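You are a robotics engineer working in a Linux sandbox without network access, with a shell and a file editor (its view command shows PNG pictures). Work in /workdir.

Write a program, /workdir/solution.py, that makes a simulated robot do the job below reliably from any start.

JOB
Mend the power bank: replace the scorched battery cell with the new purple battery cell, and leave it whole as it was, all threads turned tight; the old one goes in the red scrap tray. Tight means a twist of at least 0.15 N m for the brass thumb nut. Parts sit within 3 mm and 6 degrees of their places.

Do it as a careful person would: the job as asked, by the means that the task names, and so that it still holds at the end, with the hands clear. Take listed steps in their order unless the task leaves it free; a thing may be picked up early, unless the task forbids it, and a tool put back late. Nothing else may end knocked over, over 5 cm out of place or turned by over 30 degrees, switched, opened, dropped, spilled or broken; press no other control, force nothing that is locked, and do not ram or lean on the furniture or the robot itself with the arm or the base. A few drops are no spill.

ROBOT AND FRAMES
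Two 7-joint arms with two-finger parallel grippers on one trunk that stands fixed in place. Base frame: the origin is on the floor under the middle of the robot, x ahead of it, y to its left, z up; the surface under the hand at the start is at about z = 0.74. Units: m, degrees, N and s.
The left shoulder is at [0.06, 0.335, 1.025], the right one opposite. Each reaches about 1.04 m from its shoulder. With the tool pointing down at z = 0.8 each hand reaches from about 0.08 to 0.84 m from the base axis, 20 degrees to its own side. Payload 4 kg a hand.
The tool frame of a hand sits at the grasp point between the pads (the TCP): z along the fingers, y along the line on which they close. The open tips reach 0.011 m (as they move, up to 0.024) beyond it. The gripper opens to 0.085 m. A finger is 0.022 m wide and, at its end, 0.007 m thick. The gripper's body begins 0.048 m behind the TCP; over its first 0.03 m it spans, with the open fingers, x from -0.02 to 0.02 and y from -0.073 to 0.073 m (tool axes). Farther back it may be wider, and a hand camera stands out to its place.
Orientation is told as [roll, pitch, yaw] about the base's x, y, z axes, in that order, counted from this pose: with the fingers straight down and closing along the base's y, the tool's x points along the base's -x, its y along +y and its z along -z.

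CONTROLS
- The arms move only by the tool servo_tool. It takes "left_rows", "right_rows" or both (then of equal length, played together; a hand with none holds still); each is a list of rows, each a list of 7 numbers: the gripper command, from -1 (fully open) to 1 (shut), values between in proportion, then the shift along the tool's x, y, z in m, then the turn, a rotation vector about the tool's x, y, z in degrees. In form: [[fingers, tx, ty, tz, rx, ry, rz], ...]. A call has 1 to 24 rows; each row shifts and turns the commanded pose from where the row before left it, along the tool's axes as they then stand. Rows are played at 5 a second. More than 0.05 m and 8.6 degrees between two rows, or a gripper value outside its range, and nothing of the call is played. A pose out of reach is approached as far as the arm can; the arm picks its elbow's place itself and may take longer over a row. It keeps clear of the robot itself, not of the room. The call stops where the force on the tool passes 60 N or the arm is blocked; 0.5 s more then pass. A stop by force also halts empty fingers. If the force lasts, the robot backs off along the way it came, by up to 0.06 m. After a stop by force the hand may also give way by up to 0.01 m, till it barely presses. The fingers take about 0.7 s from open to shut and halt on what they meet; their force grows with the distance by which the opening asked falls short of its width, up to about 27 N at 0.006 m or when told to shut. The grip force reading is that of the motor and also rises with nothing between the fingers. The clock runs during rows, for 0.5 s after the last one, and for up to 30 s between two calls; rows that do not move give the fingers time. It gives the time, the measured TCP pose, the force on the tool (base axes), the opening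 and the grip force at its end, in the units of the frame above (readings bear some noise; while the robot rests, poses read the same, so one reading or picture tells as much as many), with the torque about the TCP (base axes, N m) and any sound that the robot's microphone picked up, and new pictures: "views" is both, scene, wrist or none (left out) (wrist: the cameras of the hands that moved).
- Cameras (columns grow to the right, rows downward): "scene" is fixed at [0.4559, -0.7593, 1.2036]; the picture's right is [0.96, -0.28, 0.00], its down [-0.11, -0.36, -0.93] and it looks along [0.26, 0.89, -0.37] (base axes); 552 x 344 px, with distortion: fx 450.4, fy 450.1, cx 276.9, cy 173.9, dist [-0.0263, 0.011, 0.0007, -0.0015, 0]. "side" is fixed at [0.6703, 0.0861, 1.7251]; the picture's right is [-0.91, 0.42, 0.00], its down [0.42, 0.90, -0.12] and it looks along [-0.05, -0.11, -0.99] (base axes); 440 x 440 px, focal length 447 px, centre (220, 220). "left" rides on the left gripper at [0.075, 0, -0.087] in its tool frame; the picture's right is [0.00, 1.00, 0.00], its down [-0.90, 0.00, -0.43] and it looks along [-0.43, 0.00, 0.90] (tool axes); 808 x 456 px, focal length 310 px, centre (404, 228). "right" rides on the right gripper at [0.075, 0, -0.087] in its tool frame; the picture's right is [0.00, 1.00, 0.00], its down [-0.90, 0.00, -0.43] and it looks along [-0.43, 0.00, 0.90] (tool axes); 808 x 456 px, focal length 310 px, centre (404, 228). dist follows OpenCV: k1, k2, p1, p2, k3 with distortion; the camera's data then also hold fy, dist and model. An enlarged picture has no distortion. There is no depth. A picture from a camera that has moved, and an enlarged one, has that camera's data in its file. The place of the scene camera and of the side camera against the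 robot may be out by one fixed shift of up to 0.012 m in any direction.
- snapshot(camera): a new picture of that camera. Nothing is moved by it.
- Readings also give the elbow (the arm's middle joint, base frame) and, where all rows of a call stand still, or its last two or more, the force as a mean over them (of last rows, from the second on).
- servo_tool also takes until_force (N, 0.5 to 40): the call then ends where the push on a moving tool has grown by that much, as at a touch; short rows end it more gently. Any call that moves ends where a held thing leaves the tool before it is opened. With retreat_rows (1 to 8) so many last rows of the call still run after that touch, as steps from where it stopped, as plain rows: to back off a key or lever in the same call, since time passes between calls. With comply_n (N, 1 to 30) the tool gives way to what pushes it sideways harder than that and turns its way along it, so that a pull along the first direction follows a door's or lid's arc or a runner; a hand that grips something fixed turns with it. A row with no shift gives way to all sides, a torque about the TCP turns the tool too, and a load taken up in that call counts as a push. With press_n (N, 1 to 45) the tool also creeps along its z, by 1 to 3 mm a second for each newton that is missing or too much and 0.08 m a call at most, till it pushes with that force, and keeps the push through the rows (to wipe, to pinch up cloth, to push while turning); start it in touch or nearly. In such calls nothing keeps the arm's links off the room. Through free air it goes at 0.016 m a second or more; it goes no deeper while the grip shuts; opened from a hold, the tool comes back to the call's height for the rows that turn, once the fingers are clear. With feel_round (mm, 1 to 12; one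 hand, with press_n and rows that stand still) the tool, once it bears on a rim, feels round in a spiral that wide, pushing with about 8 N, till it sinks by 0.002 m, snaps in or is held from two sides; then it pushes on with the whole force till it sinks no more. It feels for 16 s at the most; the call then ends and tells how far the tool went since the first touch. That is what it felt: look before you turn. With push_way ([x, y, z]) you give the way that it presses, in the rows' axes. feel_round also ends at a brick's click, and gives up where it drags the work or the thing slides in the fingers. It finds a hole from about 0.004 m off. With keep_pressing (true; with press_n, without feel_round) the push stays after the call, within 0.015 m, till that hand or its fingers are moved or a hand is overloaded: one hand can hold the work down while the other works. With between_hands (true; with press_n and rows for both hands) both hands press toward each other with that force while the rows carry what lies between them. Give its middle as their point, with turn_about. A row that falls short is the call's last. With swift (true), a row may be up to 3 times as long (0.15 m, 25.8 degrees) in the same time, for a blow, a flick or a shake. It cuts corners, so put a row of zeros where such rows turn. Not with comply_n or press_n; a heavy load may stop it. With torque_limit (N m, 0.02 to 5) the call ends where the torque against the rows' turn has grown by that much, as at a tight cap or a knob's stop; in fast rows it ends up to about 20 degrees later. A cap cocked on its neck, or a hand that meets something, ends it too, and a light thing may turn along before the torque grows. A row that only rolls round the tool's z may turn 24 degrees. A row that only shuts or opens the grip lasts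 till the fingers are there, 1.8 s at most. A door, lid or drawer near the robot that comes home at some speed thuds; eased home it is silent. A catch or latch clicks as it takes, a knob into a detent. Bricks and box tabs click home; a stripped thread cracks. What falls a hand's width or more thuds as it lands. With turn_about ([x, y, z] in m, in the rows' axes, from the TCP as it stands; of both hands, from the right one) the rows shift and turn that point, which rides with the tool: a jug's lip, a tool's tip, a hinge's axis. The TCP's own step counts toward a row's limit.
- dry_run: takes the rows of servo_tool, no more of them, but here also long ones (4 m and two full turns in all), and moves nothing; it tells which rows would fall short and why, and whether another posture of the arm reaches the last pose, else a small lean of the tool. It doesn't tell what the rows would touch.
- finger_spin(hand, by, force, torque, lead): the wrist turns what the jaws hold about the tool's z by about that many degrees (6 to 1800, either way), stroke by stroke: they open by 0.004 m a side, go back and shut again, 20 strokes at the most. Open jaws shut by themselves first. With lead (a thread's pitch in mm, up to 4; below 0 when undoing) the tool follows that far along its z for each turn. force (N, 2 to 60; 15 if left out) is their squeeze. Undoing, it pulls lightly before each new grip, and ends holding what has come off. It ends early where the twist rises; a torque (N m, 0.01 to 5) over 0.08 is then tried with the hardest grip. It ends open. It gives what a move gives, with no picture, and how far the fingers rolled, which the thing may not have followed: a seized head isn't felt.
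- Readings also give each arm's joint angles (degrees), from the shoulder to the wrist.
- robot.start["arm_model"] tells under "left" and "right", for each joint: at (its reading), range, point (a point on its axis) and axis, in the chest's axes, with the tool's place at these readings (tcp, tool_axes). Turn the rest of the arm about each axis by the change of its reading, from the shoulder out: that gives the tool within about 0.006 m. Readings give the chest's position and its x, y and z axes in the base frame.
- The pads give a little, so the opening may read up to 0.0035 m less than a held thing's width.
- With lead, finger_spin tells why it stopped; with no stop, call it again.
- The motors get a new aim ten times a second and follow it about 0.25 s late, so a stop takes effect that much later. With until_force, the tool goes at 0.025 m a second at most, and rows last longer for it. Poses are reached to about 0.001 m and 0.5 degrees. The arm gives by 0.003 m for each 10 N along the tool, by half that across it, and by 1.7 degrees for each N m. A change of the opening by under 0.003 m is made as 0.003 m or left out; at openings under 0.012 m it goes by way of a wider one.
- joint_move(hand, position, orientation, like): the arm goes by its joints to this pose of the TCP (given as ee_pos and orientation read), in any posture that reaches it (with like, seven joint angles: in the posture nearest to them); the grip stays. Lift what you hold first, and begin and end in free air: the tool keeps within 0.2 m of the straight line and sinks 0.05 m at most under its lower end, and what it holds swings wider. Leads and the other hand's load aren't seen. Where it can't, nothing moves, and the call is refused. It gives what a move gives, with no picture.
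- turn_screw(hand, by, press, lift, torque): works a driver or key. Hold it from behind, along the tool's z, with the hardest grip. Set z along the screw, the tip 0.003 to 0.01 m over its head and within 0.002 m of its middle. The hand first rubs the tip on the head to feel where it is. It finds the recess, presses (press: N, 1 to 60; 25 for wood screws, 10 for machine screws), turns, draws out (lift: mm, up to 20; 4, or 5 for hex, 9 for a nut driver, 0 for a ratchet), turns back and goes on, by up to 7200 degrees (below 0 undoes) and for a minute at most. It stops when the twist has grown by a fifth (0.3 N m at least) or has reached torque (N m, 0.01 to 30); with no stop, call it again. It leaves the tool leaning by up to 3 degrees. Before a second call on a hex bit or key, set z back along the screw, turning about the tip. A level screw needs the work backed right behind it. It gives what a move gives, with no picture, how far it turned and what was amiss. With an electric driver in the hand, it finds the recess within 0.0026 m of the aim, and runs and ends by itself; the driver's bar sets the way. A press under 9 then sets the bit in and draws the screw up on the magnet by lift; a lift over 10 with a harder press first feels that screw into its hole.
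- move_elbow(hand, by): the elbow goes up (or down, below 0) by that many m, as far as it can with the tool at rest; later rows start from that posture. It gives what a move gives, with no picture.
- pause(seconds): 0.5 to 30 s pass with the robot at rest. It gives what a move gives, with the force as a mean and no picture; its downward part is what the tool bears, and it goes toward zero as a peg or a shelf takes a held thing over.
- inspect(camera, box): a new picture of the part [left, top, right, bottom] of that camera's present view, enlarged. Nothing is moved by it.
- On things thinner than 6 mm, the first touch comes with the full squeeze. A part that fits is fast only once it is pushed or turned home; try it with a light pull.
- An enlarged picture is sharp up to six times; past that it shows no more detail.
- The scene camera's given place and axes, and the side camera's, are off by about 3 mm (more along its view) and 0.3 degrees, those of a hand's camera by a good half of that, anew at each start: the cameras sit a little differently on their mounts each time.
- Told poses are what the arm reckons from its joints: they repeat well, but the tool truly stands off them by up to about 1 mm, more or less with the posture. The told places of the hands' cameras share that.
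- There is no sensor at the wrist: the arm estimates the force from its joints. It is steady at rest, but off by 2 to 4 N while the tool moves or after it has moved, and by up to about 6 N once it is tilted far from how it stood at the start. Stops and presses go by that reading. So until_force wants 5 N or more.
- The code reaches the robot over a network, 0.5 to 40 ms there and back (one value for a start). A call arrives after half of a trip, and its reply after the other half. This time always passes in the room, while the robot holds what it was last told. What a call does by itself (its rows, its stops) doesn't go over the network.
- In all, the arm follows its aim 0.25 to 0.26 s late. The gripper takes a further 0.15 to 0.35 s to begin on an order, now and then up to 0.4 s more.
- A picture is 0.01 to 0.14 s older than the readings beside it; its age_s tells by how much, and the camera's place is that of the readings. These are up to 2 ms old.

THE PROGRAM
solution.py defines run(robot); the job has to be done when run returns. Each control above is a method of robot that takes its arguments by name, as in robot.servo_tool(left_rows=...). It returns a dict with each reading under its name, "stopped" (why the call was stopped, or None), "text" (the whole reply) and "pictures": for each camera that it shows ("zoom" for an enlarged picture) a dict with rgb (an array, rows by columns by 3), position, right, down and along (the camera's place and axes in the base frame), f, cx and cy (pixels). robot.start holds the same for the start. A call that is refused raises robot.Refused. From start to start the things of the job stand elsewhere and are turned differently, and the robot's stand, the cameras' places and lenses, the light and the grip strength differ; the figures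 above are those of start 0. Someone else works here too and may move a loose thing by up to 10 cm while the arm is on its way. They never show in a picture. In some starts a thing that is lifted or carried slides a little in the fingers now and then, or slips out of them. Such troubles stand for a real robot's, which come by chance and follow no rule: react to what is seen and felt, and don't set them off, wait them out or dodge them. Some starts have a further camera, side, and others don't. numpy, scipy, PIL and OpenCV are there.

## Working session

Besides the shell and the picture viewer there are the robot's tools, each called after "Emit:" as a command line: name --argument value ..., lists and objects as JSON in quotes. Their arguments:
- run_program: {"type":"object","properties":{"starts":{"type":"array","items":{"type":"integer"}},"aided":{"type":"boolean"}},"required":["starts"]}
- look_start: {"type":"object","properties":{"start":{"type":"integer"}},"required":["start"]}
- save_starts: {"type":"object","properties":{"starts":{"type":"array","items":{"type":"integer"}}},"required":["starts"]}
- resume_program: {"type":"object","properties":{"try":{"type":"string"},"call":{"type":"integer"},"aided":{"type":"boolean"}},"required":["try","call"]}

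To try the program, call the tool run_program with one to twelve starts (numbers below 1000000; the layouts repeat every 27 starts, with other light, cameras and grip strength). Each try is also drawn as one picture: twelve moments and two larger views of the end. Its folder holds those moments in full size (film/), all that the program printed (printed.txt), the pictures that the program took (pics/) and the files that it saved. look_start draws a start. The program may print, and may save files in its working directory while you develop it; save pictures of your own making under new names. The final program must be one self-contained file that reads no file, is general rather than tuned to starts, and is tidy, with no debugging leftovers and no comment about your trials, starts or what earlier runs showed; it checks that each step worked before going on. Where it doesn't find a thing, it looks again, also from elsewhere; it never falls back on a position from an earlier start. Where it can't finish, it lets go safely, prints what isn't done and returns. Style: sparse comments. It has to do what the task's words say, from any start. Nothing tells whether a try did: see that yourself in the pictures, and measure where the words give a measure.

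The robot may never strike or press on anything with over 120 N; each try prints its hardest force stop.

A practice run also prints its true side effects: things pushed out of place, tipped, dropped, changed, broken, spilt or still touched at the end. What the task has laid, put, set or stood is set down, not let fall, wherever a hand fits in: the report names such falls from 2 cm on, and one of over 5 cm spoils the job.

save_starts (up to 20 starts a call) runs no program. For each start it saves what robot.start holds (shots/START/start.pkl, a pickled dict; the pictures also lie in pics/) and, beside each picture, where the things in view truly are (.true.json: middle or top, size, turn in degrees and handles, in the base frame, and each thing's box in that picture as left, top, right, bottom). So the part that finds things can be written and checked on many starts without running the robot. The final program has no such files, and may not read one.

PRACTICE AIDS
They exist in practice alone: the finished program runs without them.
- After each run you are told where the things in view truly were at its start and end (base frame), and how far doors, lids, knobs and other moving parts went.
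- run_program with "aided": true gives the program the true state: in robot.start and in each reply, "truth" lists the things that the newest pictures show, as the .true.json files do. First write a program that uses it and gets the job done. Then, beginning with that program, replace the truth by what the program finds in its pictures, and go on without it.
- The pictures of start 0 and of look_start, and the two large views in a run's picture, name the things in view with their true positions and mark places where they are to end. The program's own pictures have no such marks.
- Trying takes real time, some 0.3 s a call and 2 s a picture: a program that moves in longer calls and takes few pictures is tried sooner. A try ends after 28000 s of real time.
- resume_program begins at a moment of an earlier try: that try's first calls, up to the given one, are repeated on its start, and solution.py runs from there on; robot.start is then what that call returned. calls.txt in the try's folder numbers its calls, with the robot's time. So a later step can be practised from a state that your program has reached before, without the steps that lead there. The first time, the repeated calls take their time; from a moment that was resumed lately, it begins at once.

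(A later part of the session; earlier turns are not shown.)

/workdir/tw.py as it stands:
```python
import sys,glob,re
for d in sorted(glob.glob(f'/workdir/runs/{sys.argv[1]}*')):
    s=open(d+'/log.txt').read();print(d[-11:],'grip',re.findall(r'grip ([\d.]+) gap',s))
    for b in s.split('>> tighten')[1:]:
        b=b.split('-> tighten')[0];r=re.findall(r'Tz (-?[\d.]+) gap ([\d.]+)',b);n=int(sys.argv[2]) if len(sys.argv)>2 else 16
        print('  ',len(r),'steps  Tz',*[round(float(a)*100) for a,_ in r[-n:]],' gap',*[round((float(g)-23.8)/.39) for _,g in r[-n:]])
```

```bash
cd /workdir && cat src/h_job.py
```

```text
# ---------------------------------------------------------------- handling parts

HOVER = 50
NUDGES = ((0, 0), (0, -0.8), (0, 0.8), (0, 0), (0.9, 0), (-0.9, 0), (0, 0), (0, 1.4), (0, -1.4))


class Handling(Bench):
    def merit(self, hand, tool, opening, part):
        """How well a hand fits in at a part: at most 8, below 0 where it does not."""
        if not hand.can_work_at(tool):
            return -np.inf
        points = np.vstack([apply(tool @ shift(z=-back), hand_points(opening)) for back in (0, 10, 25, HOVER)])
        bank = [self.bank, *(p for p in self.parts if p.seated)] if part.seated else []
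        gap = min(self.room(points, part, *bank), self.room_behind(points, part))
        return min(gap, 8) - 3 * max(2 - gap, 0) - 40 * max(hand.stretch(tool) - 0.66, 0) - hand.stretch(tool)

    def choose_grip(self, part, grips):
        """The best grip with its merit; the merit is below 0 if none of them is free."""
        best, choice = (-np.inf, None), (-np.inf, None)
        for grip in sorted(grips, key=lambda g: g.cost):
            if 8 - grip.cost < best[0]:
                break
            merit = self.merit(grip.hand, part.pose @ grip.tool, grip.opening, part)
            if merit - grip.cost > best[0]:
                best, choice = (merit - grip.cost, grip), (merit, grip)
        return choice

    def two_views(self, hand, thing, T):
        """A whole picture, and an enlarged one of a thing's place."""
        middle = T[:3, 3] + hand.pose[:3, 0] * 0.025 * (thing.span > 150)
        return [hand.look(), hand.look(middle, np.clip(1.5 * thing.span, 70, 130))]

    def close_views(self, hand, thing):
        if thing.span < 150:
            return [hand.look(thing.pose[:3, 3], thing.span + 45)]
        return [hand.look()] if thing is self.cover else self.two_views(hand, thing, thing.pose)

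    def close_on(self, part, grips):
        """Look at a part from close by and shut the fingers on it. Returns the grip."""
        grip = self.choose_grip(part, grips)[1]
        if grip is None:
            raise Failed(f"the {part.name} is out of reach")
        hand = grip.hand
        hand.open(grip.opening)
        self.travel(hand, part.pose @ grip.tool @ shift(z=-HOVER))
        thing = self.bank if part.seated and part not in self.nuts else part
        before = part.pose
        self.expect(thing, self.close_views(hand, self.outermost(thing)))
        if part in self.nuts:
            part.pose = part.pose @ turn(Z, yaw_of(inv(part.pose) @ before))
        tool = part.pose @ grip.tool
        hand.settle(tool @ shift(z=-25))
        if hand.feel(tool) and distance(hand.pose, tool) > 3.5:
            raise Setback(f"something is in the fingers' way at the {part.name}")
        hand.shut()
        if abs(hand.gap - grip.width) > 3:
            raise Setback(f"the fingers missed the {part.name}")
        return grip

    def pick(self, part, grips):
        grip = self.close_on(part, grips)
        grip.hand.take(part, grip)
        grip.hand.held = part.tidy(grip.hand.held, -Z)
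        return grip.hand

    def let_go(self, hand):
        if hand.opening == 0:
            hand.open(min(hand.grip.opening if hand.load else round(hand.gap) + 10, WIDE_OPEN))
        hand.bracing = False
        if hand.aim[2, 3] < MAT_Z + 0.09:
            hand.rise(HOVER)

    def set_down(self, hand, T):
        """Put the held part down at a pose and see that it lies there."""
        part, tool = hand.load, T @ inv(hand.held)
        self.travel(hand, at_least(raised(tool, 12), self.passing_height(hand, tool, tool)))
        if hand.lower(tool) > 8:
            self.blocked.append((part.outline(), T))
            raise Setback(f"something is in the way of the {part.name}")
        self.let_go(hand)
        self.spots.pop(part, None)
        part.pose = pose(np.r_[part.pose[:2, 3], T[2, 3]], T[:3, :3])
        if self.sight(part, self.close_views(hand, part)) is None:
            part.astray = True
            raise Setback(f"the {part.name} does not lie where it was put")

    def plan_places(self):
        waiting = [p for p in (self.cover, self.retainer, self.board, *self.nuts) if p.seated]
        self.spots = {}
        self.spots = self.arrange(waiting, *self.surroundings())[1]

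    def park(self, hand, later=()):
        """Put the held part on a free place of the mat, from where one of the later grips can take it."""
        part = hand.load
        grip = hand.grip._replace(tool=inv(hand.held))
        planned = self.spots.pop(part, None)
        if planned and not later and hand.can_work_at(planned[0] @ grip.tool):
            return self.set_down(hand, planned[0])
        things, zones = self.surroundings()
        maps = self.room_map(things), self.room_map(things + zones)
        rows = np.vstack([self.places(part, [grip, other], *maps) - (other.cost, 0, 0, 0) for other in later or [grip]])
        if not len(rows):
            raise Failed(f"there is no room for the {part.name}")
        self.set_down(hand, self.on_mat(part, rows[rows[:, 0].argmax()]))

    def grip_for(self, part, seat):
        """A grip with which a part can be put at a pose; one that lies awkwardly is first laid on the mat."""
        def fitting():
            return [g for g in part.grips(self.hands) if g.hand.can_work_at(seat() @ g.tool)]

        if self.choose_grip(part, fitting())[0] < 0:
            self.park(self.pick(part, part.awkward_grips(self.hands)), fitting())
        grip = self.choose_grip(part, fitting())[1]
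        if grip is None:
            raise Setback(f"the {part.name} cannot be brought to its place from where it lies")
        return grip

    def take_bearings(self, part, grip):
        """Measure the bank with the empty hand, from the very pose in which it will bring the part.

        Returns the part's place, and the camera's error there.
        """
        hand = grip.hand
        hand.open(grip.opening)
        self.travel(hand, raised(self.bank.pose @ part.seat @ grip.tool, part.travel + 9))
        views = self.two_views(hand, part, self.bank.pose @ part.seat)
        seen = self.expect(self.bank, views)
        play = self.stud_offset(part, seen, views[1]) if part in self.nuts else np.eye(4)
        return self.bank.pose @ play @ part.seat, self.bank.pose @ inv(seen)

    def stud_offset(self, nut, bank, view):
        """The cover has play on the studs, so the stud itself is looked for."""
        foot = bank @ shift(y=nut.seat[1, 3] / MM, z=NUT_Z)
        T, score = fit(stud_shape(), foot, [view], 2.5, 0, spread((1.5, 1.5, 0.01), 0.01))
        return pose((inv(foot) @ T)[:3, 3]) if score > 0.5 and distance(T, foot) < 2.5 else np.eye(4)

    def check_hold(self, hand, error):
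        """Measure how the part sits in the fingers."""
        part, is_nut = hand.load, hand.load in self.nuts
        closing = np.abs(hand.held[1, :3]) > 0.7
        askew = 0.3 if part is self.cover else 1.5
        slack = spread(np.where(closing, 1.5, 4), np.where(closing, 6, askew) + 10 * Z * is_nut)
        views = self.two_views(hand, part, part.pose)[::-1]
        fits = []
        for tilt in (0, -5, 5, -10, 10):
            guess = hand.pose @ turn(Y, tilt) @ hand.held
            fits.append(fit(part.shape, guess, views, 7, 15 if is_nut else 3, slack))
            if fits[-1][1] > 0.75:
                break
        T, score = max(fits, key=lambda result: result[1])
        if score < part.sure:
            raise Setback(f"the {part.name} does not sit well in the fingers")
        hand.held = part.tidy(inv(hand.pose) @ error @ T, -Z)

    def bring_home(self, part, seat=None, resting=0):
        """Fetch a part and lower it till it rests that high (mm) over its seat. Returns the hand and its pose at the seat."""
        grip = self.grip_for(part, seat or (lambda: self.bank.pose @ part.seat))
        place, error = self.take_bearings(part, grip)
        hand = self.pick(part, [grip])
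        self.travel(hand, raised(place @ inv(hand.held), part.travel + 9))
        self.check_hold(hand, error)
        for _ in range(3):
            tool = pose(place[:3, :2] @ NUDGES[part.misses % len(NUDGES)] * MM) @ place @ inv(hand.held)
            hand.move(at_least(tool, hand.aim[2, 3]))
            hand.settle(raised(tool, part.travel + 3), 0.2 if part is self.cover else 0.4)
            height = hand.lower(raised(tool, resting))
            if part is self.cover and height > part.travel - 4:
                height = hand.feel_in(tool)
            if -3 - resting < height < (3.2 if part in self.nuts else 2.4):
                return hand, tool
            part.misses += 1
            hand.move(raised(tool, part.travel + 9 + 0.05 * part.span), stride=8)
            self.check_hold(hand, error)
        raise Setback(f"the {part.name} does not go into its place")

    def leave_seated(self, hand):
        part = hand.load
        self.let_go(hand)
        part.seated = True
        self.place_bank(self.bank.pose)

    def off_seat(self, part, hand):
        """How far (mm) the part is seen from its seat at its worst corner."""
        views, is_nut = self.two_views(hand, part, part.pose), part in self.nuts
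        T, score = fit(part.shape, part.pose, views[::-1], 6, 15 if is_nut else 4, LYING if is_nut else PITCHED,
                       others=[(self.bank.shape, self.bank.pose)] if part is self.new_cell else ())
        bank = self.sight(self.bank, views)
        if score < part.sure or bank is None:
            return np.inf
        corners = np.zeros((1, 3)) if is_nut else part.shape.corners()
        return np.linalg.norm(apply(part.tidy(T), corners) - apply(bank @ part.seat, corners), axis=1).max() / MM

    def check_seat(self, part, hand, felt_right=True):
        if not felt_right or self.off_seat(part, hand) > 2.9 + part.span / 110:
            part.seated, part.astray = False, True
            raise Setback(f"the {part.name} does not sit right")


# ---------------------------------------------------------------- the job

STROKE = 300
ON_CLIPS = 7
READY_POSTURE = [0, 30, 0, 80, 0, 70, 0]


class Job(Handling):
    def get_ready(self):
        for hand in self.hands:
            hand.call("joint_move", hand=hand.name, position=self.rest_pose(hand)[:3, 3].tolist(),
                      orientation=[0, 0, 180], like=READY_POSTURE)
        for hand in self.hands:
            for x, y in ((0.7, 0.2), (0.75, 0.1), (0.65, 0.3), (0.75, 0.35)):
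                self.travel(hand, tool_pose((x, y * hand.side, 1.0), 180, np.radians(-25) * Y))
                if hand.calibrate():
                    break
        for thing in (self.mat, self.bank, self.tray, self.new_cell):
            self.find(thing)
        self.find(self.cradle, needed=False)

    def review(self):
        """See where everything is now."""
        self.last_survey = None
        things = [t for t in (self.bank, self.tray, self.cradle, *self.parts) if t.pose is not None and not t.seated]
        view = self.survey(self.mat.pose[:3, 3])[1]
        for thing in sorted(things, key=lambda t: not t.astray):
            if thing.astray or self.sight(thing, [view]) is None:
                self.find(thing, needed=thing is not self.cradle)
        self.spots, self.blocked = {}, []

    def recover(self):
        for hand in self.hands:
            if not hand.load:
                self.let_go(hand)
        for hand in self.hands:
            if hand.load:
                self.park(hand)
        if self.new_cell.pose is not None:
            self.review()

    # ------------------------------------------------------------ nuts

    def hold_nut(self, nut):
        """One hand steadies the bank by its cover, the other grips the nut."""
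        worker = self.worker_for(nut)
        self.close_on(self.cover, [Grip(0.1 * abs(lean + 5), worker.other,
                                        self.cover.tool(180 - 90 * worker.side, lean, along=-85 * worker.side),
                                        self.cover.width, self.cover.opening) for lean in (0, -5, -10)])
        worker.other.bracing = True
        return self.close_on(nut, nut.grips([worker]))

    def regrip(self, hand, nut, stroke):
        """Take the nut anew, with the wrist wound back for a stroke of twice that many degrees."""
        hand.open(nut.opening)
        hand.twirl(hand.yaw() - hand.easy_yaw - stroke)
        hand.shut()

    def run_nut(self, hand, nut, turns):
        """Turn the nut along the free part of its thread in long strokes, clockwise above 0."""
        way, left = np.sign(turns), 360 * abs(turns)
        while left > 1:
            stroke = min(left, STROKE / 2 + way * (hand.yaw() - hand.easy_yaw))
            hand.twirl(way * stroke, PITCH)
            left -= stroke
            self.regrip(hand, nut, way * (STROKE / 2 if way > 0 else min(STROKE / 2, left)))

    def tighten(self, hand, nut):
        """Turn in small steps till the nut is tight. Returns whether it is.

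        The twist reading is rough, so the sign is that the fingers ride over the nut's ribs, at 0.25 N m or more.
        """
        for _ in range(4):
            gaps, twists = [hand.gap] * 5, [0.0] * 9
            for _ in range(STROKE // 8):
                hand.twirl(8, PITCH)
                gaps.append(hand.gap)
                twists.append(hand.torque)
                ridden = gaps[-4] > min(gaps[:-4]) + 0.6 and np.mean(twists[-9:]) > 0.08
                if ridden or np.mean(twists[-4:]) > 0.4:
                    return True
            self.regrip(hand, nut, STROKE / 2)
        return False

    def spin_off(self, hand, nut):
        """Undo the last of the thread. Returns whether the hand is left holding the loose nut."""
        for _ in range(5):
            hand.call("finger_spin", hand=hand.name, by=-720, force=30, lead=-PITCH)
            if hand.gap < nut.width + 4:
                hand.opening = 0
                return not hand.feel(raised(hand.aim, 14), 12)
            hand.opening = round(hand.gap)
        return False

    def unscrew(self, nut):
        if nut.seated:
            if not self.spots:
                self.plan_places()
            grip = self.hold_nut(nut)
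            hand = grip.hand
            if nut.untouched:
                nut.untouched = False
                self.run_nut(hand, nut, 0.8 - THREAD_LENGTH / PITCH)
            if not self.spin_off(hand, nut):
                raise Setback("the nut does not come off")
            hand.take(nut, grip)
            self.let_go(hand.other)
            self.park(hand)
        else:
            self.take_off(nut)

    def screw_on(self, nut):
        end = np.sign(nut.seat[1, 3])

        def on_stud():
            nut.seat = shift(y=end * STUD_Y, z=NUT_Z + THREAD_LENGTH) @ turn(Z, yaw_of(inv(self.bank.pose) @ nut.pose))
            return self.bank.pose @ nut.seat

        if nut.seated:
            self.unscrew(nut)
        self.leave_seated(self.bring_home(nut, on_stud)[0])
        hand = self.hold_nut(nut).hand
        self.run_nut(hand, nut, THREAD_LENGTH / PITCH - 0.55)
        tight = self.tighten(hand, nut)
        self.let_go(hand)
        nut.seat = shift(y=end * STUD_Y, z=NUT_Z)
        self.place_bank(self.bank.pose)
        self.check_seat(nut, hand, tight)
        self.let_go(hand.other)

    # ------------------------------------------------------------ cover, board and retainer

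    def take_off(self, part):
        if part.seated and not self.spots:
            self.plan_places()
        if part.seated or self.bank.outline().gap_to(apply(inv(self.bank.pose) @ part.pose, part.shape.skin())).min() < 0.012:
            grips = part.grips(self.hands)
            if part in self.spots:
                grips = [g for g in grips if g.hand.can_work_at(self.spots[part][0] @ g.tool)] or grips
            was_seated = part.seated
            hand = self.pick(part, grips)
            if was_seated:
                hand.rise(part.travel + 2, stride=5)
            self.park(hand)

    def put_on(self, part):
        if not part.seated:
            hand = self.bring_home(part)[0]
            self.leave_seated(hand)
            self.check_seat(part, hand)

    # ------------------------------------------------------------ cells

    def find_scorched_cell(self):
        hand, view = self.survey(self.bank.pose[:3, 3], 0.2)
        self.expect(self.bank, [view])
        wrapper = np.array([(x, y, CELL_Z + 7) for x in (-4, -2, 2, 4) for y in range(-18, 19, 3)]) * MM
        purple = [view.share("purple", apply(self.bank.pose @ shift(y=slot), wrapper)) for slot in SLOTS]
        if sorted(purple)[1] < 2 * min(purple) + 0.2:
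            raise Setback("no cell stands out as scorched")
        slot = SLOTS[np.argmin(purple)]
        self.filled = tuple(s for s in SLOTS if s != slot)
        self.bank.shape = base_shape(self.filled)
        marks = [np.array([(MARK_X, slot + k * MARK_Y + y, MARK_Z) for y in (-1.5, 0, 1.5)]) * MM for k in (-1, 1)]
        red = [view.share("red", apply(self.bank.pose, mark)) for mark in marks]
        self.old_cell.seat = shift(y=slot, z=CELL_Z)
        self.new_cell.seat = self.old_cell.seat @ turn(Z, 180 * (red[1] > red[0] + 0.5)) @ shift(y=0.1)
        self.old_cell.seated = True
        self.place_bank(self.bank.pose)

    def press_bank(self, hand):
        """Hold the bank down by its rim, with the fingers astride the cell next to the scorched one."""
        def tool():
            rim = self.bank.pose @ shift(y=self.old_cell.seat[1, 3] / MM + 55 * hand.side, z=PLATE_Z)
            return tips_on(rim, 180 - 90 * hand.side, 42, 29)

        hand.open(29)
        self.travel(hand, raised(tool(), HOVER))
        self.expect(self.bank, [hand.look()])
        hand.settle(raised(tool(), 22))
        if hand.lower(tool()) > 4:
            raise Setback("the fingers do not get down to the bank's rim")
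        hand.rise(-4, stride=2)
        hand.bracing = True

    def in_slot(self, cell):
        """Whether the clips may have hold of a cell."""
        T = inv(self.bank.pose @ cell.seat) @ cell.pose
        return (np.abs(T[:3, 3]) < (0.005, 0.012, 0.014)).all() and abs(T[1, 1]) > 0.93

    def pull_cell(self, cell):
        hand = self.right if cell.seat[1, 3] < -0.01 else self.left
        self.retire(hand)
        self.press_bank(hand.other)
        yaw = 180 + 90 * hand.side * np.sign((inv(self.bank.pose) @ cell.pose)[1, 1])
        self.pick(cell, [Grip(0.1 * abs(lean), hand, cell.tool(yaw, lean), cell.width, cell.opening)
                         for lean in (-6, -12, -18)])
        try:
            hand.rise(cell.travel + 3, stride=2.5)
        except Setback:
            hand.open(cell.opening)
            cell.astray = True
            raise
        self.let_go(hand.other)
        self.retire(hand.other)
        return hand

    def place_in_tray(self, hand, held):
        """The best pose for the scorched cell in the tray, or None."""
        cell, best = self.old_cell, (0, None)
        for y, yaw, roll in itertools.product((0, -10, 10, -18, 18), range(0, 360, 15), (0, -7, 7, -14, 14)):
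            T = self.tray.pose @ shift(y=y, z=4 + cell.rest_z) @ turn(Z, yaw) @ turn(Y, roll)
            if hand.can_work_at(T @ inv(held)):
                gap = self.room(np.vstack([apply(T, cell.shape.skin()), apply(T @ inv(held), hand_points(cell.opening))]), cell)
                merit = min(gap, 8) - 0.1 * abs(roll) - 0.02 * abs(y) - 0.004 * abs(attitude(T @ inv(held))[0] - 180)
                best = max(best, (merit, T), key=lambda b: b[0])
        return best[1]

    def scrap_cell(self):
        cell = self.old_cell
        if cell.seated or (np.abs((inv(self.tray.pose) @ cell.pose)[:3, 3]) > (0.03, 0.05, 0.02)).any():
            self.carry_to_tray(cell)
        self.parts.remove(cell)

    def carry_to_tray(self, cell):
        grips = [g for g in cell.grips(self.hands, (0, -12, 12)) if self.place_in_tray(g.hand, inv(g.tool)) is not None]
        hand = self.pull_cell(cell) if self.in_slot(cell) else self.pick(cell, grips or cell.awkward_grips(self.hands))
        T = self.place_in_tray(hand, hand.held)
        if T is None:
            self.park(hand, grips)
            raise Setback("the scorched cell needs another grip to reach the tray")
        self.travel(hand, raised(T @ inv(hand.held), 45))
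        self.expect(self.tray, [hand.look()])
        T = self.place_in_tray(hand, hand.held)
        if T is None:
            raise Setback("the tray is out of reach")
        self.set_down(hand, T)

    def press_cell(self, hand, tool):
        """Press the cell into its clips with the shut fingertips. Returns whether it is felt to be down."""
        yaw, lean = attitude(tool)[0] - yaw_of(self.bank.pose), np.degrees(np.arcsin(tool[2, 0]))
        top = tips_on(self.bank.pose @ shift(y=self.new_cell.seat[1, 3] / MM, z=CELL_Z + CELL_RADIUS), yaw, lean, 0)
        hand.move(raised(top, 20))
        hand.shut()
        down = any(hand.lower(top, force) < 2.2 for force in (25, 40))
        hand.rise(HOVER - 10)
        hand.open(self.new_cell.opening)
        return down

    def load_cell(self):
        cell = self.new_cell
        if not cell.seated:
            if self.in_slot(cell):
                self.park(self.pull_cell(cell))
            hand, tool = self.bring_home(cell, resting=ON_CLIPS)
            hand.lower(tool, 14)
            self.leave_seated(hand)
            self.check_seat(cell, hand, self.press_cell(hand, tool))

    # ------------------------------------------------------------ the whole

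    def steps(self):
        inner = [self.cover, self.board, self.retainer]
        return [("look round", self.get_ready),
                *[("take a nut off", functools.partial(self.unscrew, nut)) for nut in self.nuts],
                *[(f"take the {p.name} off", functools.partial(self.take_off, p)) for p in inner],
                ("find the scorched cell", self.find_scorched_cell),
                ("put the scorched cell in the tray", self.scrap_cell),
                ("put the new cell in", self.load_cell),
                *[(f"put the {p.name} back", functools.partial(self.put_on, p)) for p in inner[::-1]],
                *[("screw a nut on tight", functools.partial(self.screw_on, nut)) for nut in self.nuts]]

    def attempt(self, step):
        for tried in range(6):
            try:
                if tried:
                    self.recover()
                return step()
            except Setback as setback:
                print("Setback:", setback)
        raise Failed("too many setbacks")

    def stand_back(self):
        """Put down what is held and take the hands away."""
        for hand in sorted(self.hands, key=lambda h: h.load is not None):
            try:
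                if hand.load:
                    self.park(hand)
            except (Setback, Failed):
                hand.feel(raised(hand.aim, -250))
            self.let_go(hand)
            self.retire(hand)


def run(robot):
    job = Job(robot)
    steps = job.steps()
    try:
        while steps:
            job.attempt(steps[0][1])
            steps.pop(0)
        print("Done: the new cell is in, the bank is shut tight and the scorched cell lies in the tray.")
    except Failed as reason:
        print(f"Stopped: {reason}. Not done:", "; ".join(name for name, _ in steps))
    try:
        job.stand_back()
    except Setback as setback:
        print("The hands may not be clear:", setback)
```

```bash
cd /workdir && python tw.py 027 16; cat src/z_debug.py
```

```text
027_start29 grip ['30.7', '31.0']
   44 steps  Tz 26 30 44 49 19 33 19 17 7 21 5 39 49 25 10 16  gap 1 1 1 1 1 1 2 3 3 3 1 1 3 3 3 1
   45 steps  Tz 23 22 26 13 10 22 27 -1 2 -7 19 15 16 13 3 23  gap 1 1 1 1 1 2 3 3 3 2 1 2 3 3 1 1
027_start30 grip ['35.4', '35.8']
   23 steps  Tz -7 -15 -14 -14 -12 -8 -10 1 8 6 17 6 21 8 -5 10  gap 2 2 2 2 1 0 0 -1 0 0 0 1 2 2 1 0
   45 steps  Tz 32 25 33 23 21 40 29 16 19 -2 -13 36 25 20 6 19  gap 0 0 0 0 0 1 2 2 2 2 0 1 2 2 1 -1
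027_start31 grip ['27.0', '27.9']
   20 steps  Tz 8 -3 11 -13 -6 -1 -1 -10 0 16 23 28 22 11 10 -1  gap 2 2 2 2 2 2 2 1 1 0 1 1 2 3 3 2
   36 steps  Tz 27 14 13 20 21 35 35 17 31 24 30 -9 37 41 49 35  gap 2 2 2 2 2 2 2 2 3 3 3 1 1 1 1 2
027_start33 grip ['33.4', '32.4']
   17 steps  Tz 9 4 6 9 5 6 3 10 2 11 15 10 33 41 56 51  gap 2 2 2 2 2 2 2 2 2 2 0 0 0 0 0 0
   43 steps  Tz 30 27 24 5 -6 38 28 24 46 38 38 39 30 21 11 17  gap 2 2 2 2 0 0 0 0 0 0 0 2 2 2 2 0
027_start35 grip ['31.1', '30.5']
   21 steps  Tz 6 14 3 8 3 7 3 18 31 34 41 30 22 14 12 32  gap 0 0 0 0 0 0 0 0 0 0 0 2 3 3 2 0
   33 steps  Tz 10 14 10 25 23 8 33 27 29 31 38 32 34 34 3 0  gap 0 0 0 0 0 0 0 0 0 0 0 0 2 3 3 2
027_start40 grip ['39.0', '38.8']
   23 steps  Tz 6 7 10 2 0 0 7 11 28 30 47 35 22 17 13 13  gap 3 3 3 3 3 3 1 0 0 1 1 1 3 3 3 1
   33 steps  Tz 9 31 10 21 24 31 13 12 49 19 33 18 40 44 54 58  gap 0 0 0 0 0 0 0 1 1 1 1 1 1 1 1 1
027_start46 grip ['28.0', '28.0']
   21 steps  Tz -1 4 -2 -4 -7 9 8 7 -10 12 30 36 38 25 9 3  gap 2 2 2 2 2 2 2 2 1 -1 0 0 1 2 2 1
   54 steps  Tz 5 -3 35 19 -3 -16 -4 8 10 4 2 30 24 -2 -3 9  gap 1 -1 1 2 2 1 -1 1 2 2 0 0 2 2 2 0
027_start50 grip ['33.2', '33.3']
   21 steps  Tz 13 7 -8 17 18 -3 0 19 -13 17 13 42 34 35 20 -16  gap 3 3 3 3 3 2 1 1 -1 1 1 1 2 3 3 2
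   36 steps  Tz 20 -5 30 17 17 27 24 34 15 30 23 32 40 27 27 6  gap -1 -1 1 1 1 1 1 1 1 1 1 1 2 3 3 2


# ================================================================ DEV ONLY
import pickle as _pickle, time as _time, traceback as _tb
np.set_printoptions(precision=2, suppress=True, linewidth=220)
_LOG = open("log.txt", "w")
_S = dict(t=0, calls=0, pics=0, truth=[], job=None, fits=[], rec=0)
def _log(*a): print(f"[{_S['calls']:4d} {_S['t']:6.1f}]", *a, file=_LOG, flush=True)
def _sh(T): return np.r_[T[:3, 3] * 1000, Rotation.from_matrix(T[:3, :3]).as_euler("xyz", degrees=True)].round(2)
def _name(shape):
    j = _S["job"]
    for t in [j.mat, j.bank, j.tray, j.cradle, *j.parts]:
        if t.shape.rods is shape.rods: return t.name
    return "?"
_call0 = Hand.call
def _call(self, control, **kw):
    _S["calls"] += 1
    read = self.read
    def spy(reply):
        _S["t"] = reply["time"]
        if True:
            n = self.name
            _log("  ", n[0].upper(), control[:6], len(kw.get(n + "_rows", [])), {k: v for k, v in kw.items() if k in ("until_force", "by")} or "",
                 np.array(reply[n + "_ee_pos"]) * 1000, reply[n + "_orientation"], "F", reply[n + "_force"], *(("Tz", reply[n + "_wrist_torque"][2]) if control in ("finger_spin", "pause") or (len(kw.get(n + "_rows", [])) == 1 and abs(kw[n + "_rows"][0][6]) > 5) else ()), *(("grip", reply[n + "_grasp_force"]) if control == "finger_spin" else ()), "gap", round(reply[n + "_finger_gap"] * 1000, 1),
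                 "q7", reply[n + "_joint angles"][6], (reply["stopped"] or "")[:160].replace("the force on the tool changed by as much as was asked", "TOUCH").split("TOUCH")[0] + ("TOUCH" if "as much as was asked" in (reply["stopped"] or "") else ""),
                 reply.get("sound") or "", reply.get("fingers rolled") or "", "OOR" if "out of reach" in reply["text"] else "")
            extra = [l for l in reply["text"].split("\n") if not l.startswith(("left_", "right_", "time", "chest", "stopped", "fingers rolled", "strokes", "truth", "left joints allow", "right joints allow"))]
            if extra: _log("      text:", " | ".join(extra)[:400])
        read(reply)
    self.read = spy
    try: return _call0(self, control, **kw)
    finally: del self.read
Hand.call = _call
_look0 = Hand.look
def _look(self, *a, **k):
    v = _look0(self, *a, **k); v.index = _S["pics"]; v.truth = _S["truth"]; return v
Hand.look = _look
_KEY = {"mat": "blue work mat", "bank": "power bank", "tray": "red scrap tray", "cradle": "cell cradle", "cover": "power bank cover", "retainer": "cell retainer",
        "board": "charge board", "nut": "brass thumb nut", "scorched cell": "scorched battery cell", "new cell": "purple battery cell"}
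_fit0 = fit
def fit(shape, T, views, play, swing, slack, axis=Z, others=(), taken=()):
    t0 = _time.process_time()
    R, score = _fit0(shape, T, views, play, swing, slack, axis, others, taken)
    name, tr = _name(shape), ""
    if name != "?":
        low, high = shape.bounds(); c = apply(R, (low + high) / 2)
        ts = [t for t in views[0].truth if t["name"] == _KEY[name]]
        if ts:
            t = min(ts, key=lambda t: np.linalg.norm(t["centre"] - c))
            tr = f"ERR {((c - t['centre']) * 1000).round(1)} yaw {(yaw_of(R) - t['yaw']) % 180 - 90:.1f} tilt {t.get('tilt')}"
    if name != "?" or score > 0.8: _log(f"fit#{len(_S['fits'])}", name, "pic", [v.index for v in views], "play", play, f"score {score:.2f}", _sh(R), "moved", _sh(inv(T) @ R), tr, f"{_time.process_time() - t0:.1f}s")
    pack = lambda things: [(_name(s), s.solids, P) for s, P in things]
    _S["fits"].append(dict(name=name, on=[p.name for p in (_S["job"].retainer, _S["job"].board) if p.seated] if name == "bank" else [], T0=T, T=R, score=score, play=play, swing=swing, slack=slack, others=pack(others), taken=taken, filled=_S["job"].filled,
                           views=[(v.index, v.camera, pack(v.blockers)) for v in views]))
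    _pickle.dump(_S["fits"], open("fits.pkl", "wb"))
    return R, score
def _trace(cls, *names):
    for n in names:
        def make(n, f):
            def g(self, *a, **k):
                _log(">>", n, *[x.name for x in a if hasattr(x, "name")])
                t0 = _time.process_time()
                try: r = f(self, *a, **k)
                except (Setback, Failed) as e:
                    _log("!!", n, e); raise
                if n == "choose_grip" and r[1] is not None: _log("   grip", round(r[0], 1), r[1].hand.name, _sh(r[1].tool), r[1].opening)
                if n == "plan_places": _log("   spots", {p.name: _sh(s[0])[[0, 1, 5]] for p, s in self.spots.items()}, f"{_time.process_time() - t0:.1f}s")
                if n in ("off_seat", "press_cell", "lower", "tighten", "feel_in"): _log("   ->", n, round(float(r), 2))
                if n == "stud_offset": _log("   ->", n, _sh(r)[:2])
                if n == "check_hold": _log("   held", _sh(inv(a[0].held)), "nominal", _sh(a[0].grip.tool))
                if n == "take_bearings": _log("   place", _sh(r[0]), "error", _sh(inv(r[0]) @ r[1] @ r[0]))
                return r
            return g
        setattr(cls, n, make(n, getattr(cls, n)))
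_trace(Job, "get_ready", "review", "recover", "unscrew", "screw_on", "take_off", "put_on", "find_scorched_cell", "press_bank", "pull_cell", "scrap_cell", "load_cell",
       "choose_grip", "close_on", "set_down", "plan_places", "park", "take_bearings", "check_hold", "bring_home", "off_seat", "press_cell", "stud_offset", "tighten", "find", "stand_back")
_trace(Hand, "feel_in", "lower", "calibrate")
_init0 = Job.__init__
def _init(self, robot):
    _init0(self, robot); _S["job"] = self
Job.__init__ = _init
_run0 = run
class _Spy:
    def __init__(s, r): s._r = r
    def __getattr__(s, n):
        f = getattr(s._r, n)
        if n not in ("snapshot", "inspect"): return f
        def g(**k):
            reply = f(**k); _S["calls"] += 1; _S["pics"] += 1; _S["truth"] = reply.get("truth") or []
            return reply
        return g
def run(robot):
    try: _run0(_Spy(robot))
    except Exception:
        _log(_tb.format_exc()); print("CRASH", _tb.format_exc()[-300:])
```

```bash
cd /workdir && cat tw.py; cat sm.sh lg.sh; ls runs | tail -20; ls runs/027_start40; cat runs/027_start40/printed.txt
```

```text
import sys,glob,re
for d in sorted(glob.glob(f'/workdir/runs/{sys.argv[1]}*')):
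    s=open(d+'/log.txt').read();print(d[-11:],'grip',re.findall(r'grip ([\d.]+) gap',s))
    for b in s.split('>> tighten')[1:]:
        b=b.split('-> tighten')[0];r=re.findall(r'Tz (-?[\d.]+) gap ([\d.]+)',b);n=int(sys.argv[2]) if len(sys.argv)>2 else 16
        print('  ',len(r),'steps  Tz',*[round(float(a)*100) for a,_ in r[-n:]],' gap',*[round((float(g)-23.8)/.39) for _,g in r[-n:]])
#!/bin/bash
# sm.sh RUNPREFIX : one-line summaries
for d in /workdir/runs/$1*; do echo == $(basename $d); grep -E '!!|-> (lower|off_seat|tighten|feel_in)|>> (put_on|load_cell|screw_on|take_off|scrap)|Traceback' $d/log.txt | sed -E 's/^\[ *[0-9]+ +[0-9.]+\] *//' | grep -vE '^!! (bring_home|close_on|set_down|park|take_bear|check_hold|pull_cell|press_bank)' | tr '\n' ';' | sed 's/-> lower /L/g; s/-> off_seat /off/g; s/>> //g; s/-> //g; s/take_off /-/g; s/put_on /+/g'; echo; done
#!/bin/bash
# lg.sh run from-pattern n
awk -v p="$2" 'f||$0~p{f=1;print}' /workdir/runs/$1/log.txt | head -n $3 | sed -E 's/ +/ /g; s/\[ /[/g; s/ \]/]/g; s/stopped in row ([0-9]+) \((left|right) hand\):/r\1/; s/ play [0-9]+//; s/ [0-9.]+s$//; s/servo_ //' | cut -c1-${4:-200}
018_start7
019_start5
020_start5
021_start5
022_start5
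023_start5
024_start5
025_start28
025_start36
025_start42
025_start49
026_start42
027_start29
027_start30
027_start31
027_start33
027_start35
027_start40
027_start46
027_start50
calls.txt
film
film.png
fits.pkl
log.txt
pics
printed.txt
solution.py
Done: the new cell is in, the bank is shut tight and the scorched cell lies in the tray.
```

```bash
cd /workdir && grep -n "axis=" src/*.py rv.py refit_all.py fake.py | head; grep -n "fit(" src/*.py rv.py refit_all.py fake.py | cut -c1-170; cat ed.py; python -m pyflakes solution.py 2>&1 | head; awk 'length>120' src/[a-y]_*.py | wc -l
```

```text
src/b_shape.py:72:        shown &= self.marks[:, 4, 0] > finest * np.linalg.norm(ray, axis=1)
src/b_shape.py:101:        return np.unique(np.array(points), axis=0)
src/b_shape.py:108:            gaps = np.minimum(gaps, np.linalg.norm(np.maximum(d, 0), axis=-1) + np.minimum(d.max(-1), 0))
src/d_view.py:29:        self.grain = max(0.25, float(np.median(np.linalg.norm(self.gx[::4, ::4], axis=2))))
src/d_view.py:61:        t /= np.linalg.norm(t, axis=1, keepdims=True) + 1e-12
src/d_view.py:110:        m, sideways = np.linalg.norm(across, axis=2), np.linalg.norm(sideways, axis=2)
src/d_view.py:126:    bias = -0.04 * np.linalg.norm(grid, axis=1) / (play * MM)
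src/d_view.py:128:        bias -= np.linalg.norm((T[:3, 3] + moves[:, 0] - point)[:, :2], axis=1) < 15 * MM
src/d_view.py:129:    stride = np.degrees(1.3 * step * MM / np.linalg.norm(shape.marks[:, 0], axis=1).max())
src/d_view.py:181:def fit(shape, T, views, play, swing, slack, axis=Z, others=(), taken=()):
src/d_view.py:167:        def misfit(P):
src/d_view.py:171:            r = misfit(T)
src/d_view.py:172:            J = np.array([(misfit(T @ twist(1e-6 * e)) - r) / 1e-6 for e in np.eye(6)]).T
src/d_view.py:177:    hits[hits] = np.abs(misfit(T)) < 2.5
src/d_view.py:181:def fit(shape, T, views, play, swing, slack, axis=Z, others=(), taken=()):
src/e_hand.py:188:        fits = [fit(shape, pose(self.mount[:3, 2] * depth * MM), [view], 5, 0, spread(4, 0.15))
src/g_bench.py:134:        T, score = fit(self.looks(shown), guess, views, 9, 15 if shown.span < 80 else 4, slack,
src/g_bench.py:181:                T = fit(self.looks(thing), guess, [view], 270, thing.symmetry / 2, LYING, taken=taken)[0]
src/g_bench.py:190:        T = fit(self.looks(thing), T, [view], 20, 5, LYING)[0]
src/h_job.py:136:        T, score = fit(stud_shape(), foot, [view], 2.5, 0, spread((1.5, 1.5, 0.01), 0.01))
src/h_job.py:149:            fits.append(fit(part.shape, guess, views, 7, 15 if is_nut else 3, slack))
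src/h_job.py:187:        T, score = fit(part.shape, part.pose, views[::-1], 6, 15 if is_nut else 4, LYING if is_nut else PITCHED,
src/z_debug.py:41:def fit(shape, T, views, play, swing, slack, axis=Z, others=(), taken=()):
rv.py:15:def refit(r): return fit(r['shape'],r['T0'],r['V'],r['play'],r['swing'],r['slack'],others=r['O'],taken=r['taken'])
rv.py:20:        r=record(run,int(a.rstrip('r')));T,s=refit(r) if a[-1]=='r' else (r['T'],r['score'])
refit_all.py:20:            T,s=refit(r);D[m[2],ctx].append((r['score'],s,e,e+(T-r['T'])[:3,3]*1000,run.replace('_start',':')+'#'+m[1]))
fake.py:48:def fit(shape,T,views,play,*a,**k):
def edit(p,*pairs):
    p='/workdir/'+p;s=open(p).read()
    for a,b in pairs:
        if isinstance(a,tuple): i=s.index(a[0]);j=s.index(a[1],i);s=s[:i]+b+s[j:]
        else:
            assert s.count(a)==1,(p,a,s.count(a));s=s.replace(a,b)
    open(p,'w').write(s)
python3.13: No module named pyflakes
9
```

```bash
cd /workdir && grep -E "fit#[0-9]+ (bank|cover)" runs/027_start40/log.txt | sed -E 's/ +/ /g' | cut -c1-200 | head -60
```

```text
[ 16 44.0] fit#39 cover pic [6] play 270 score 0.57 [654.64 111.49 749.04 -0.03 -0. 0.11] moved [-9.73 -0.75 0.04 -0.03 -0. 0.11] ERR [-0.4 1.5 0.5] yaw 0.1 tilt 0 17.5s
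[ 16 44.0] fit#40 cover pic [6] play 20 score 0.57 [654.64 111.49 749.03 -0.04 0. 0.11] moved [-0. -0. -0. -0.01 0. 0. ] ERR [-0.4 1.5 0.5] yaw 0.1 tilt 0 0.1s
[ 16 44.0] fit#41 cover pic [6] play 9 score 0.90 [654.64 111.49 749.03 -0.04 0. 0.12] moved [ 0. 0.01 -0. 0. 0. 0. ] ERR [-0.4 1.5 0.5] yaw 0.1 tilt 0 0.2s
[ 38 114.3] fit#52 cover pic [16] play 9 score 1.00 [654.42 110.38 748.95 -0.21 0.05 0.09] moved [-0.23 -1.11 -0.05 -0.21 0.05 -0.03] ERR [-0.6 0.4 0.4] yaw 0.1 tilt 0 0.2s
[ 96 275.2] fit#55 cover pic [19] play 9 score 0.81 [654.79 109.82 748.94 0.18 -0.02 -0.17] moved [ 0.37 -0.55 -0.06 0.18 -0.02 -0.26] ERR [-0.2 0.8 0.4] yaw -0.2 tilt 0 0.2s
[ 155 428.7] fit#58 cover pic [22] play 9 score 0.76 [653.97 109.78 748.4 0.05 0.01 0.26] moved [-0.82 -0.06 -0.6 0.05 0.01 0.43] ERR [-0. 0.8 -0.1] yaw 0.3 tilt 0 0.2s
[ 168 447.8] fit#59 cover pic [23] play 9 score 0.91 [726.2 111.88 743.94 0.05 0. 0.41] moved [-0.17 0.28 -1.06 0.05 0. 0.27] ERR [-0.8 0.9 -0.6] yaw 0.4 tilt 0 0.3s
[ 172 452.5] fit#60 bank pic [24, 25] play 9 score 0.73 [653.06 111.01 745.33 0.46 0.35 0.21] moved [-0.89 1.24 0.33 0.46 0.35 -0.05] ERR [-0.8 0.8 -0.2] yaw 0.2 tilt 0 0.6s
[ 187 473.6] fit#62 bank pic [27, 28] play 9 score 0.87 [653.43 111.22 745.75 0.1 0.04 0.41] moved [0.37 0.2 0.75 0.1 0.04 0.2 ] ERR [-0.6 1.2 0.2] yaw 0.4 tilt 0 0.6s
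[ 203 495.4] fit#64 bank pic [31] play 9 score 0.88 [653.56 111.31 746.01 0.04 -0.22 0.39] moved [ 0.13 0.09 1.01 0.04 -0.22 -0.02] ERR [-0.5 1.3 0.5] yaw 0.4 tilt 0 0.4s
[ 207 511.8] fit#65 bank pic [32] play 9 score 0.83 [654.29 109.79 745.19 0.04 0.02 0.23] moved [ 0.72 -1.53 0.19 0.04 0.02 -0.17] ERR [ 0.3 -0.2 -0.3] yaw 0.2 tilt 0 0.4s
[ 216 524.2] fit#66 bank pic [33, 34] play 9 score 0.83 [653.8 111.08 745.98 0.19 0.16 0.39] moved [-0.49 1.29 0.98 0.19 0.16 0.16] ERR [-0.1 1. 0.5] yaw 0.4 tilt 0 0.5s
[ 251 584.4] fit#71 bank pic [39, 40] play 9 score 0.78 [651.64 111.68 745.52 -0.02 -0.2 1.23] moved [-2.15 0.61 0.52 -0.02 -0.2 0.84] ERR [-0.4 0.7 0. ] yaw 0.2 tilt 0 0.5s
[ 280 625.8] fit#75 bank pic [44, 45] play 9 score 0.85 [651.95 111.66 745.63 -0.05 -0.25 1.25] moved [ 0.31 -0.02 0.63 -0.05 -0.25 0.02] ERR [-0.2 0.7 0.1] yaw 0.2 tilt 0 0.6s
[ 285 633.8] fit#76 bank pic [46, 47] play 9 score 0.84 [651.82 111.64 745.82 0.18 0.02 1.3 ] moved [-0.13 -0.02 0.82 0.18 0.02 0.06] ERR [-0.2 0.6 0.3] yaw 0.3 tilt 0 0.5s
[ 305 653.8] fit#80 bank pic [52, 53] play 9 score 0.83 [651.77 111.75 745.81 0.18 -0.09 1.4 ] moved [-0.05 0.11 0.81 0.18 -0.09 0.1 ] ERR [-0.3 0.7 0.3] yaw 0.4 tilt 0 0.5s
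[ 309 659.2] fit#81 bank pic [54, 55] play 9 score 0.64 [652.5 111.41 746.13 0.37 0.21 1.21] moved [ 0.72 -0.36 1.13 0.37 0.21 -0.19] ERR [0.6 0.3 0.6] yaw 0.2 tilt 0 0.5s
[ 331 683.3] fit#85 bank pic [59, 60] play 9 score 0.71 [652.55 111.84 745.95 0.02 -1.11 1.31] moved [ 0.06 0.44 0.95 0.02 -1.11 0.11] ERR [0.1 0.8 0.4] yaw 0.3 tilt 0 0.6s
[ 335 688.7] fit#86 bank pic [61, 62] play 9 score 0.82 [652.07 112.04 745.54 0.1 0.06 1.34] moved [-0.48 0.21 0.54 0.1 0.06 0.03] ERR [0.1 1. 0. ] yaw 0.3 tilt 0 0.5s
[ 337 690.6] fit#87 cover pic [63] play 9 score 0.85 [726.63 111.87 743.86 0.01 0. 0.35] moved [ 0.43 -0.01 -1.14 0.01 0. -0.06] ERR [-0.4 0.9 -0.6] yaw 0.3 tilt 0 0.3s
[ 346 701.6] fit#88 cover pic [65, 64] play 7 score 0.84 [652.2 111.9 791.91 -1.22 0.15 1.41] moved [ 0.05 0.62 0.19 -1.02 -0.05 0.01] ERR [-0.8 1.3 1.4] yaw 0.4 tilt 0 0.2s
[ 354 727.2] fit#89 cover pic [67, 66] play 6 score 0.90 [648.12 111.12 748.14 -0.12 -0.12 -0.03] moved [-3.98 -0.83 -0.86 -0.12 -0.12 -1.37] ERR [ 0.1 0.2 -0.4] yaw -0.0 tilt 0 0.3s
[ 354 727.2] fit#90 cover pic [66, 67] play 9 score 0.90 [648.07 111.23 748.35 -0.12 -0.03 -0.03] moved [-4.02 -0.72 -0.65 -0.12 -0.03 -1.37] ERR [ 0.1 0.3 -0.1] yaw -0.0 tilt 0 0.3s
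[ 359 735.5] fit#91 cover pic [68, 69] play 9 score 0.91 [648.41 111.77 749.01 0. -0.01 -0.1 ] moved [ 0.34 0.55 0.01 0. -0.01 -0.06] ERR [0.4 0.8 0.5] yaw -0.1 tilt 0 0.3s
[ 381 764.4] fit#95 cover pic [73] play 9 score 0.97 [647.81 111.38 748.68 -0.19 0.06 0.03] moved [-0.6 -0.4 -0.32 -0.19 0.06 0.12] ERR [-1.2 0.4 0.2] yaw 0.0 tilt 0 0.2s
[ 453 898.3] fit#98 cover pic [75, 76] play 9 score 0.99 [647.62 112.14 749.12 0.34 0.18 -0.32] moved [-0.18 0.78 0.12 0.34 0.18 -0.35] ERR [-0.3 1. 0.6] yaw -0.3 tilt 0 0.2s
[ 460 909.8] fit#99 cover pic [77, 78] play 9 score 0.96 [647.21 111.7 748.91 -0.11 0.09 0.01] moved [-0.4 -0.47 -0.09 -0.11 0.09 0.33] ERR [-0.8 0.7 0.4] yaw 0.0 tilt 0 0.2s
[ 481 936.6] fit#103 cover pic [82] play 9 score 0.98 [647.74 112.07 749.14 0.34 -0.02 -0.24] moved [ 0.54 0.38 0.14 0.34 -0.02 -0.25] ERR [-0.3 1. 0.6] yaw -0.2 tilt 0 0.2s
[ 563 1073.9] fit#106 cover pic [84, 85] play 9 score 0.86 [647.11 111.86 749.32 -0.2 0.18 -0.16] moved [-0.64 -0.24 0.32 -0.2 0.18 0.08] ERR [-0.8 0.9 0.8] yaw -0.2 tilt 0 0.2s
```

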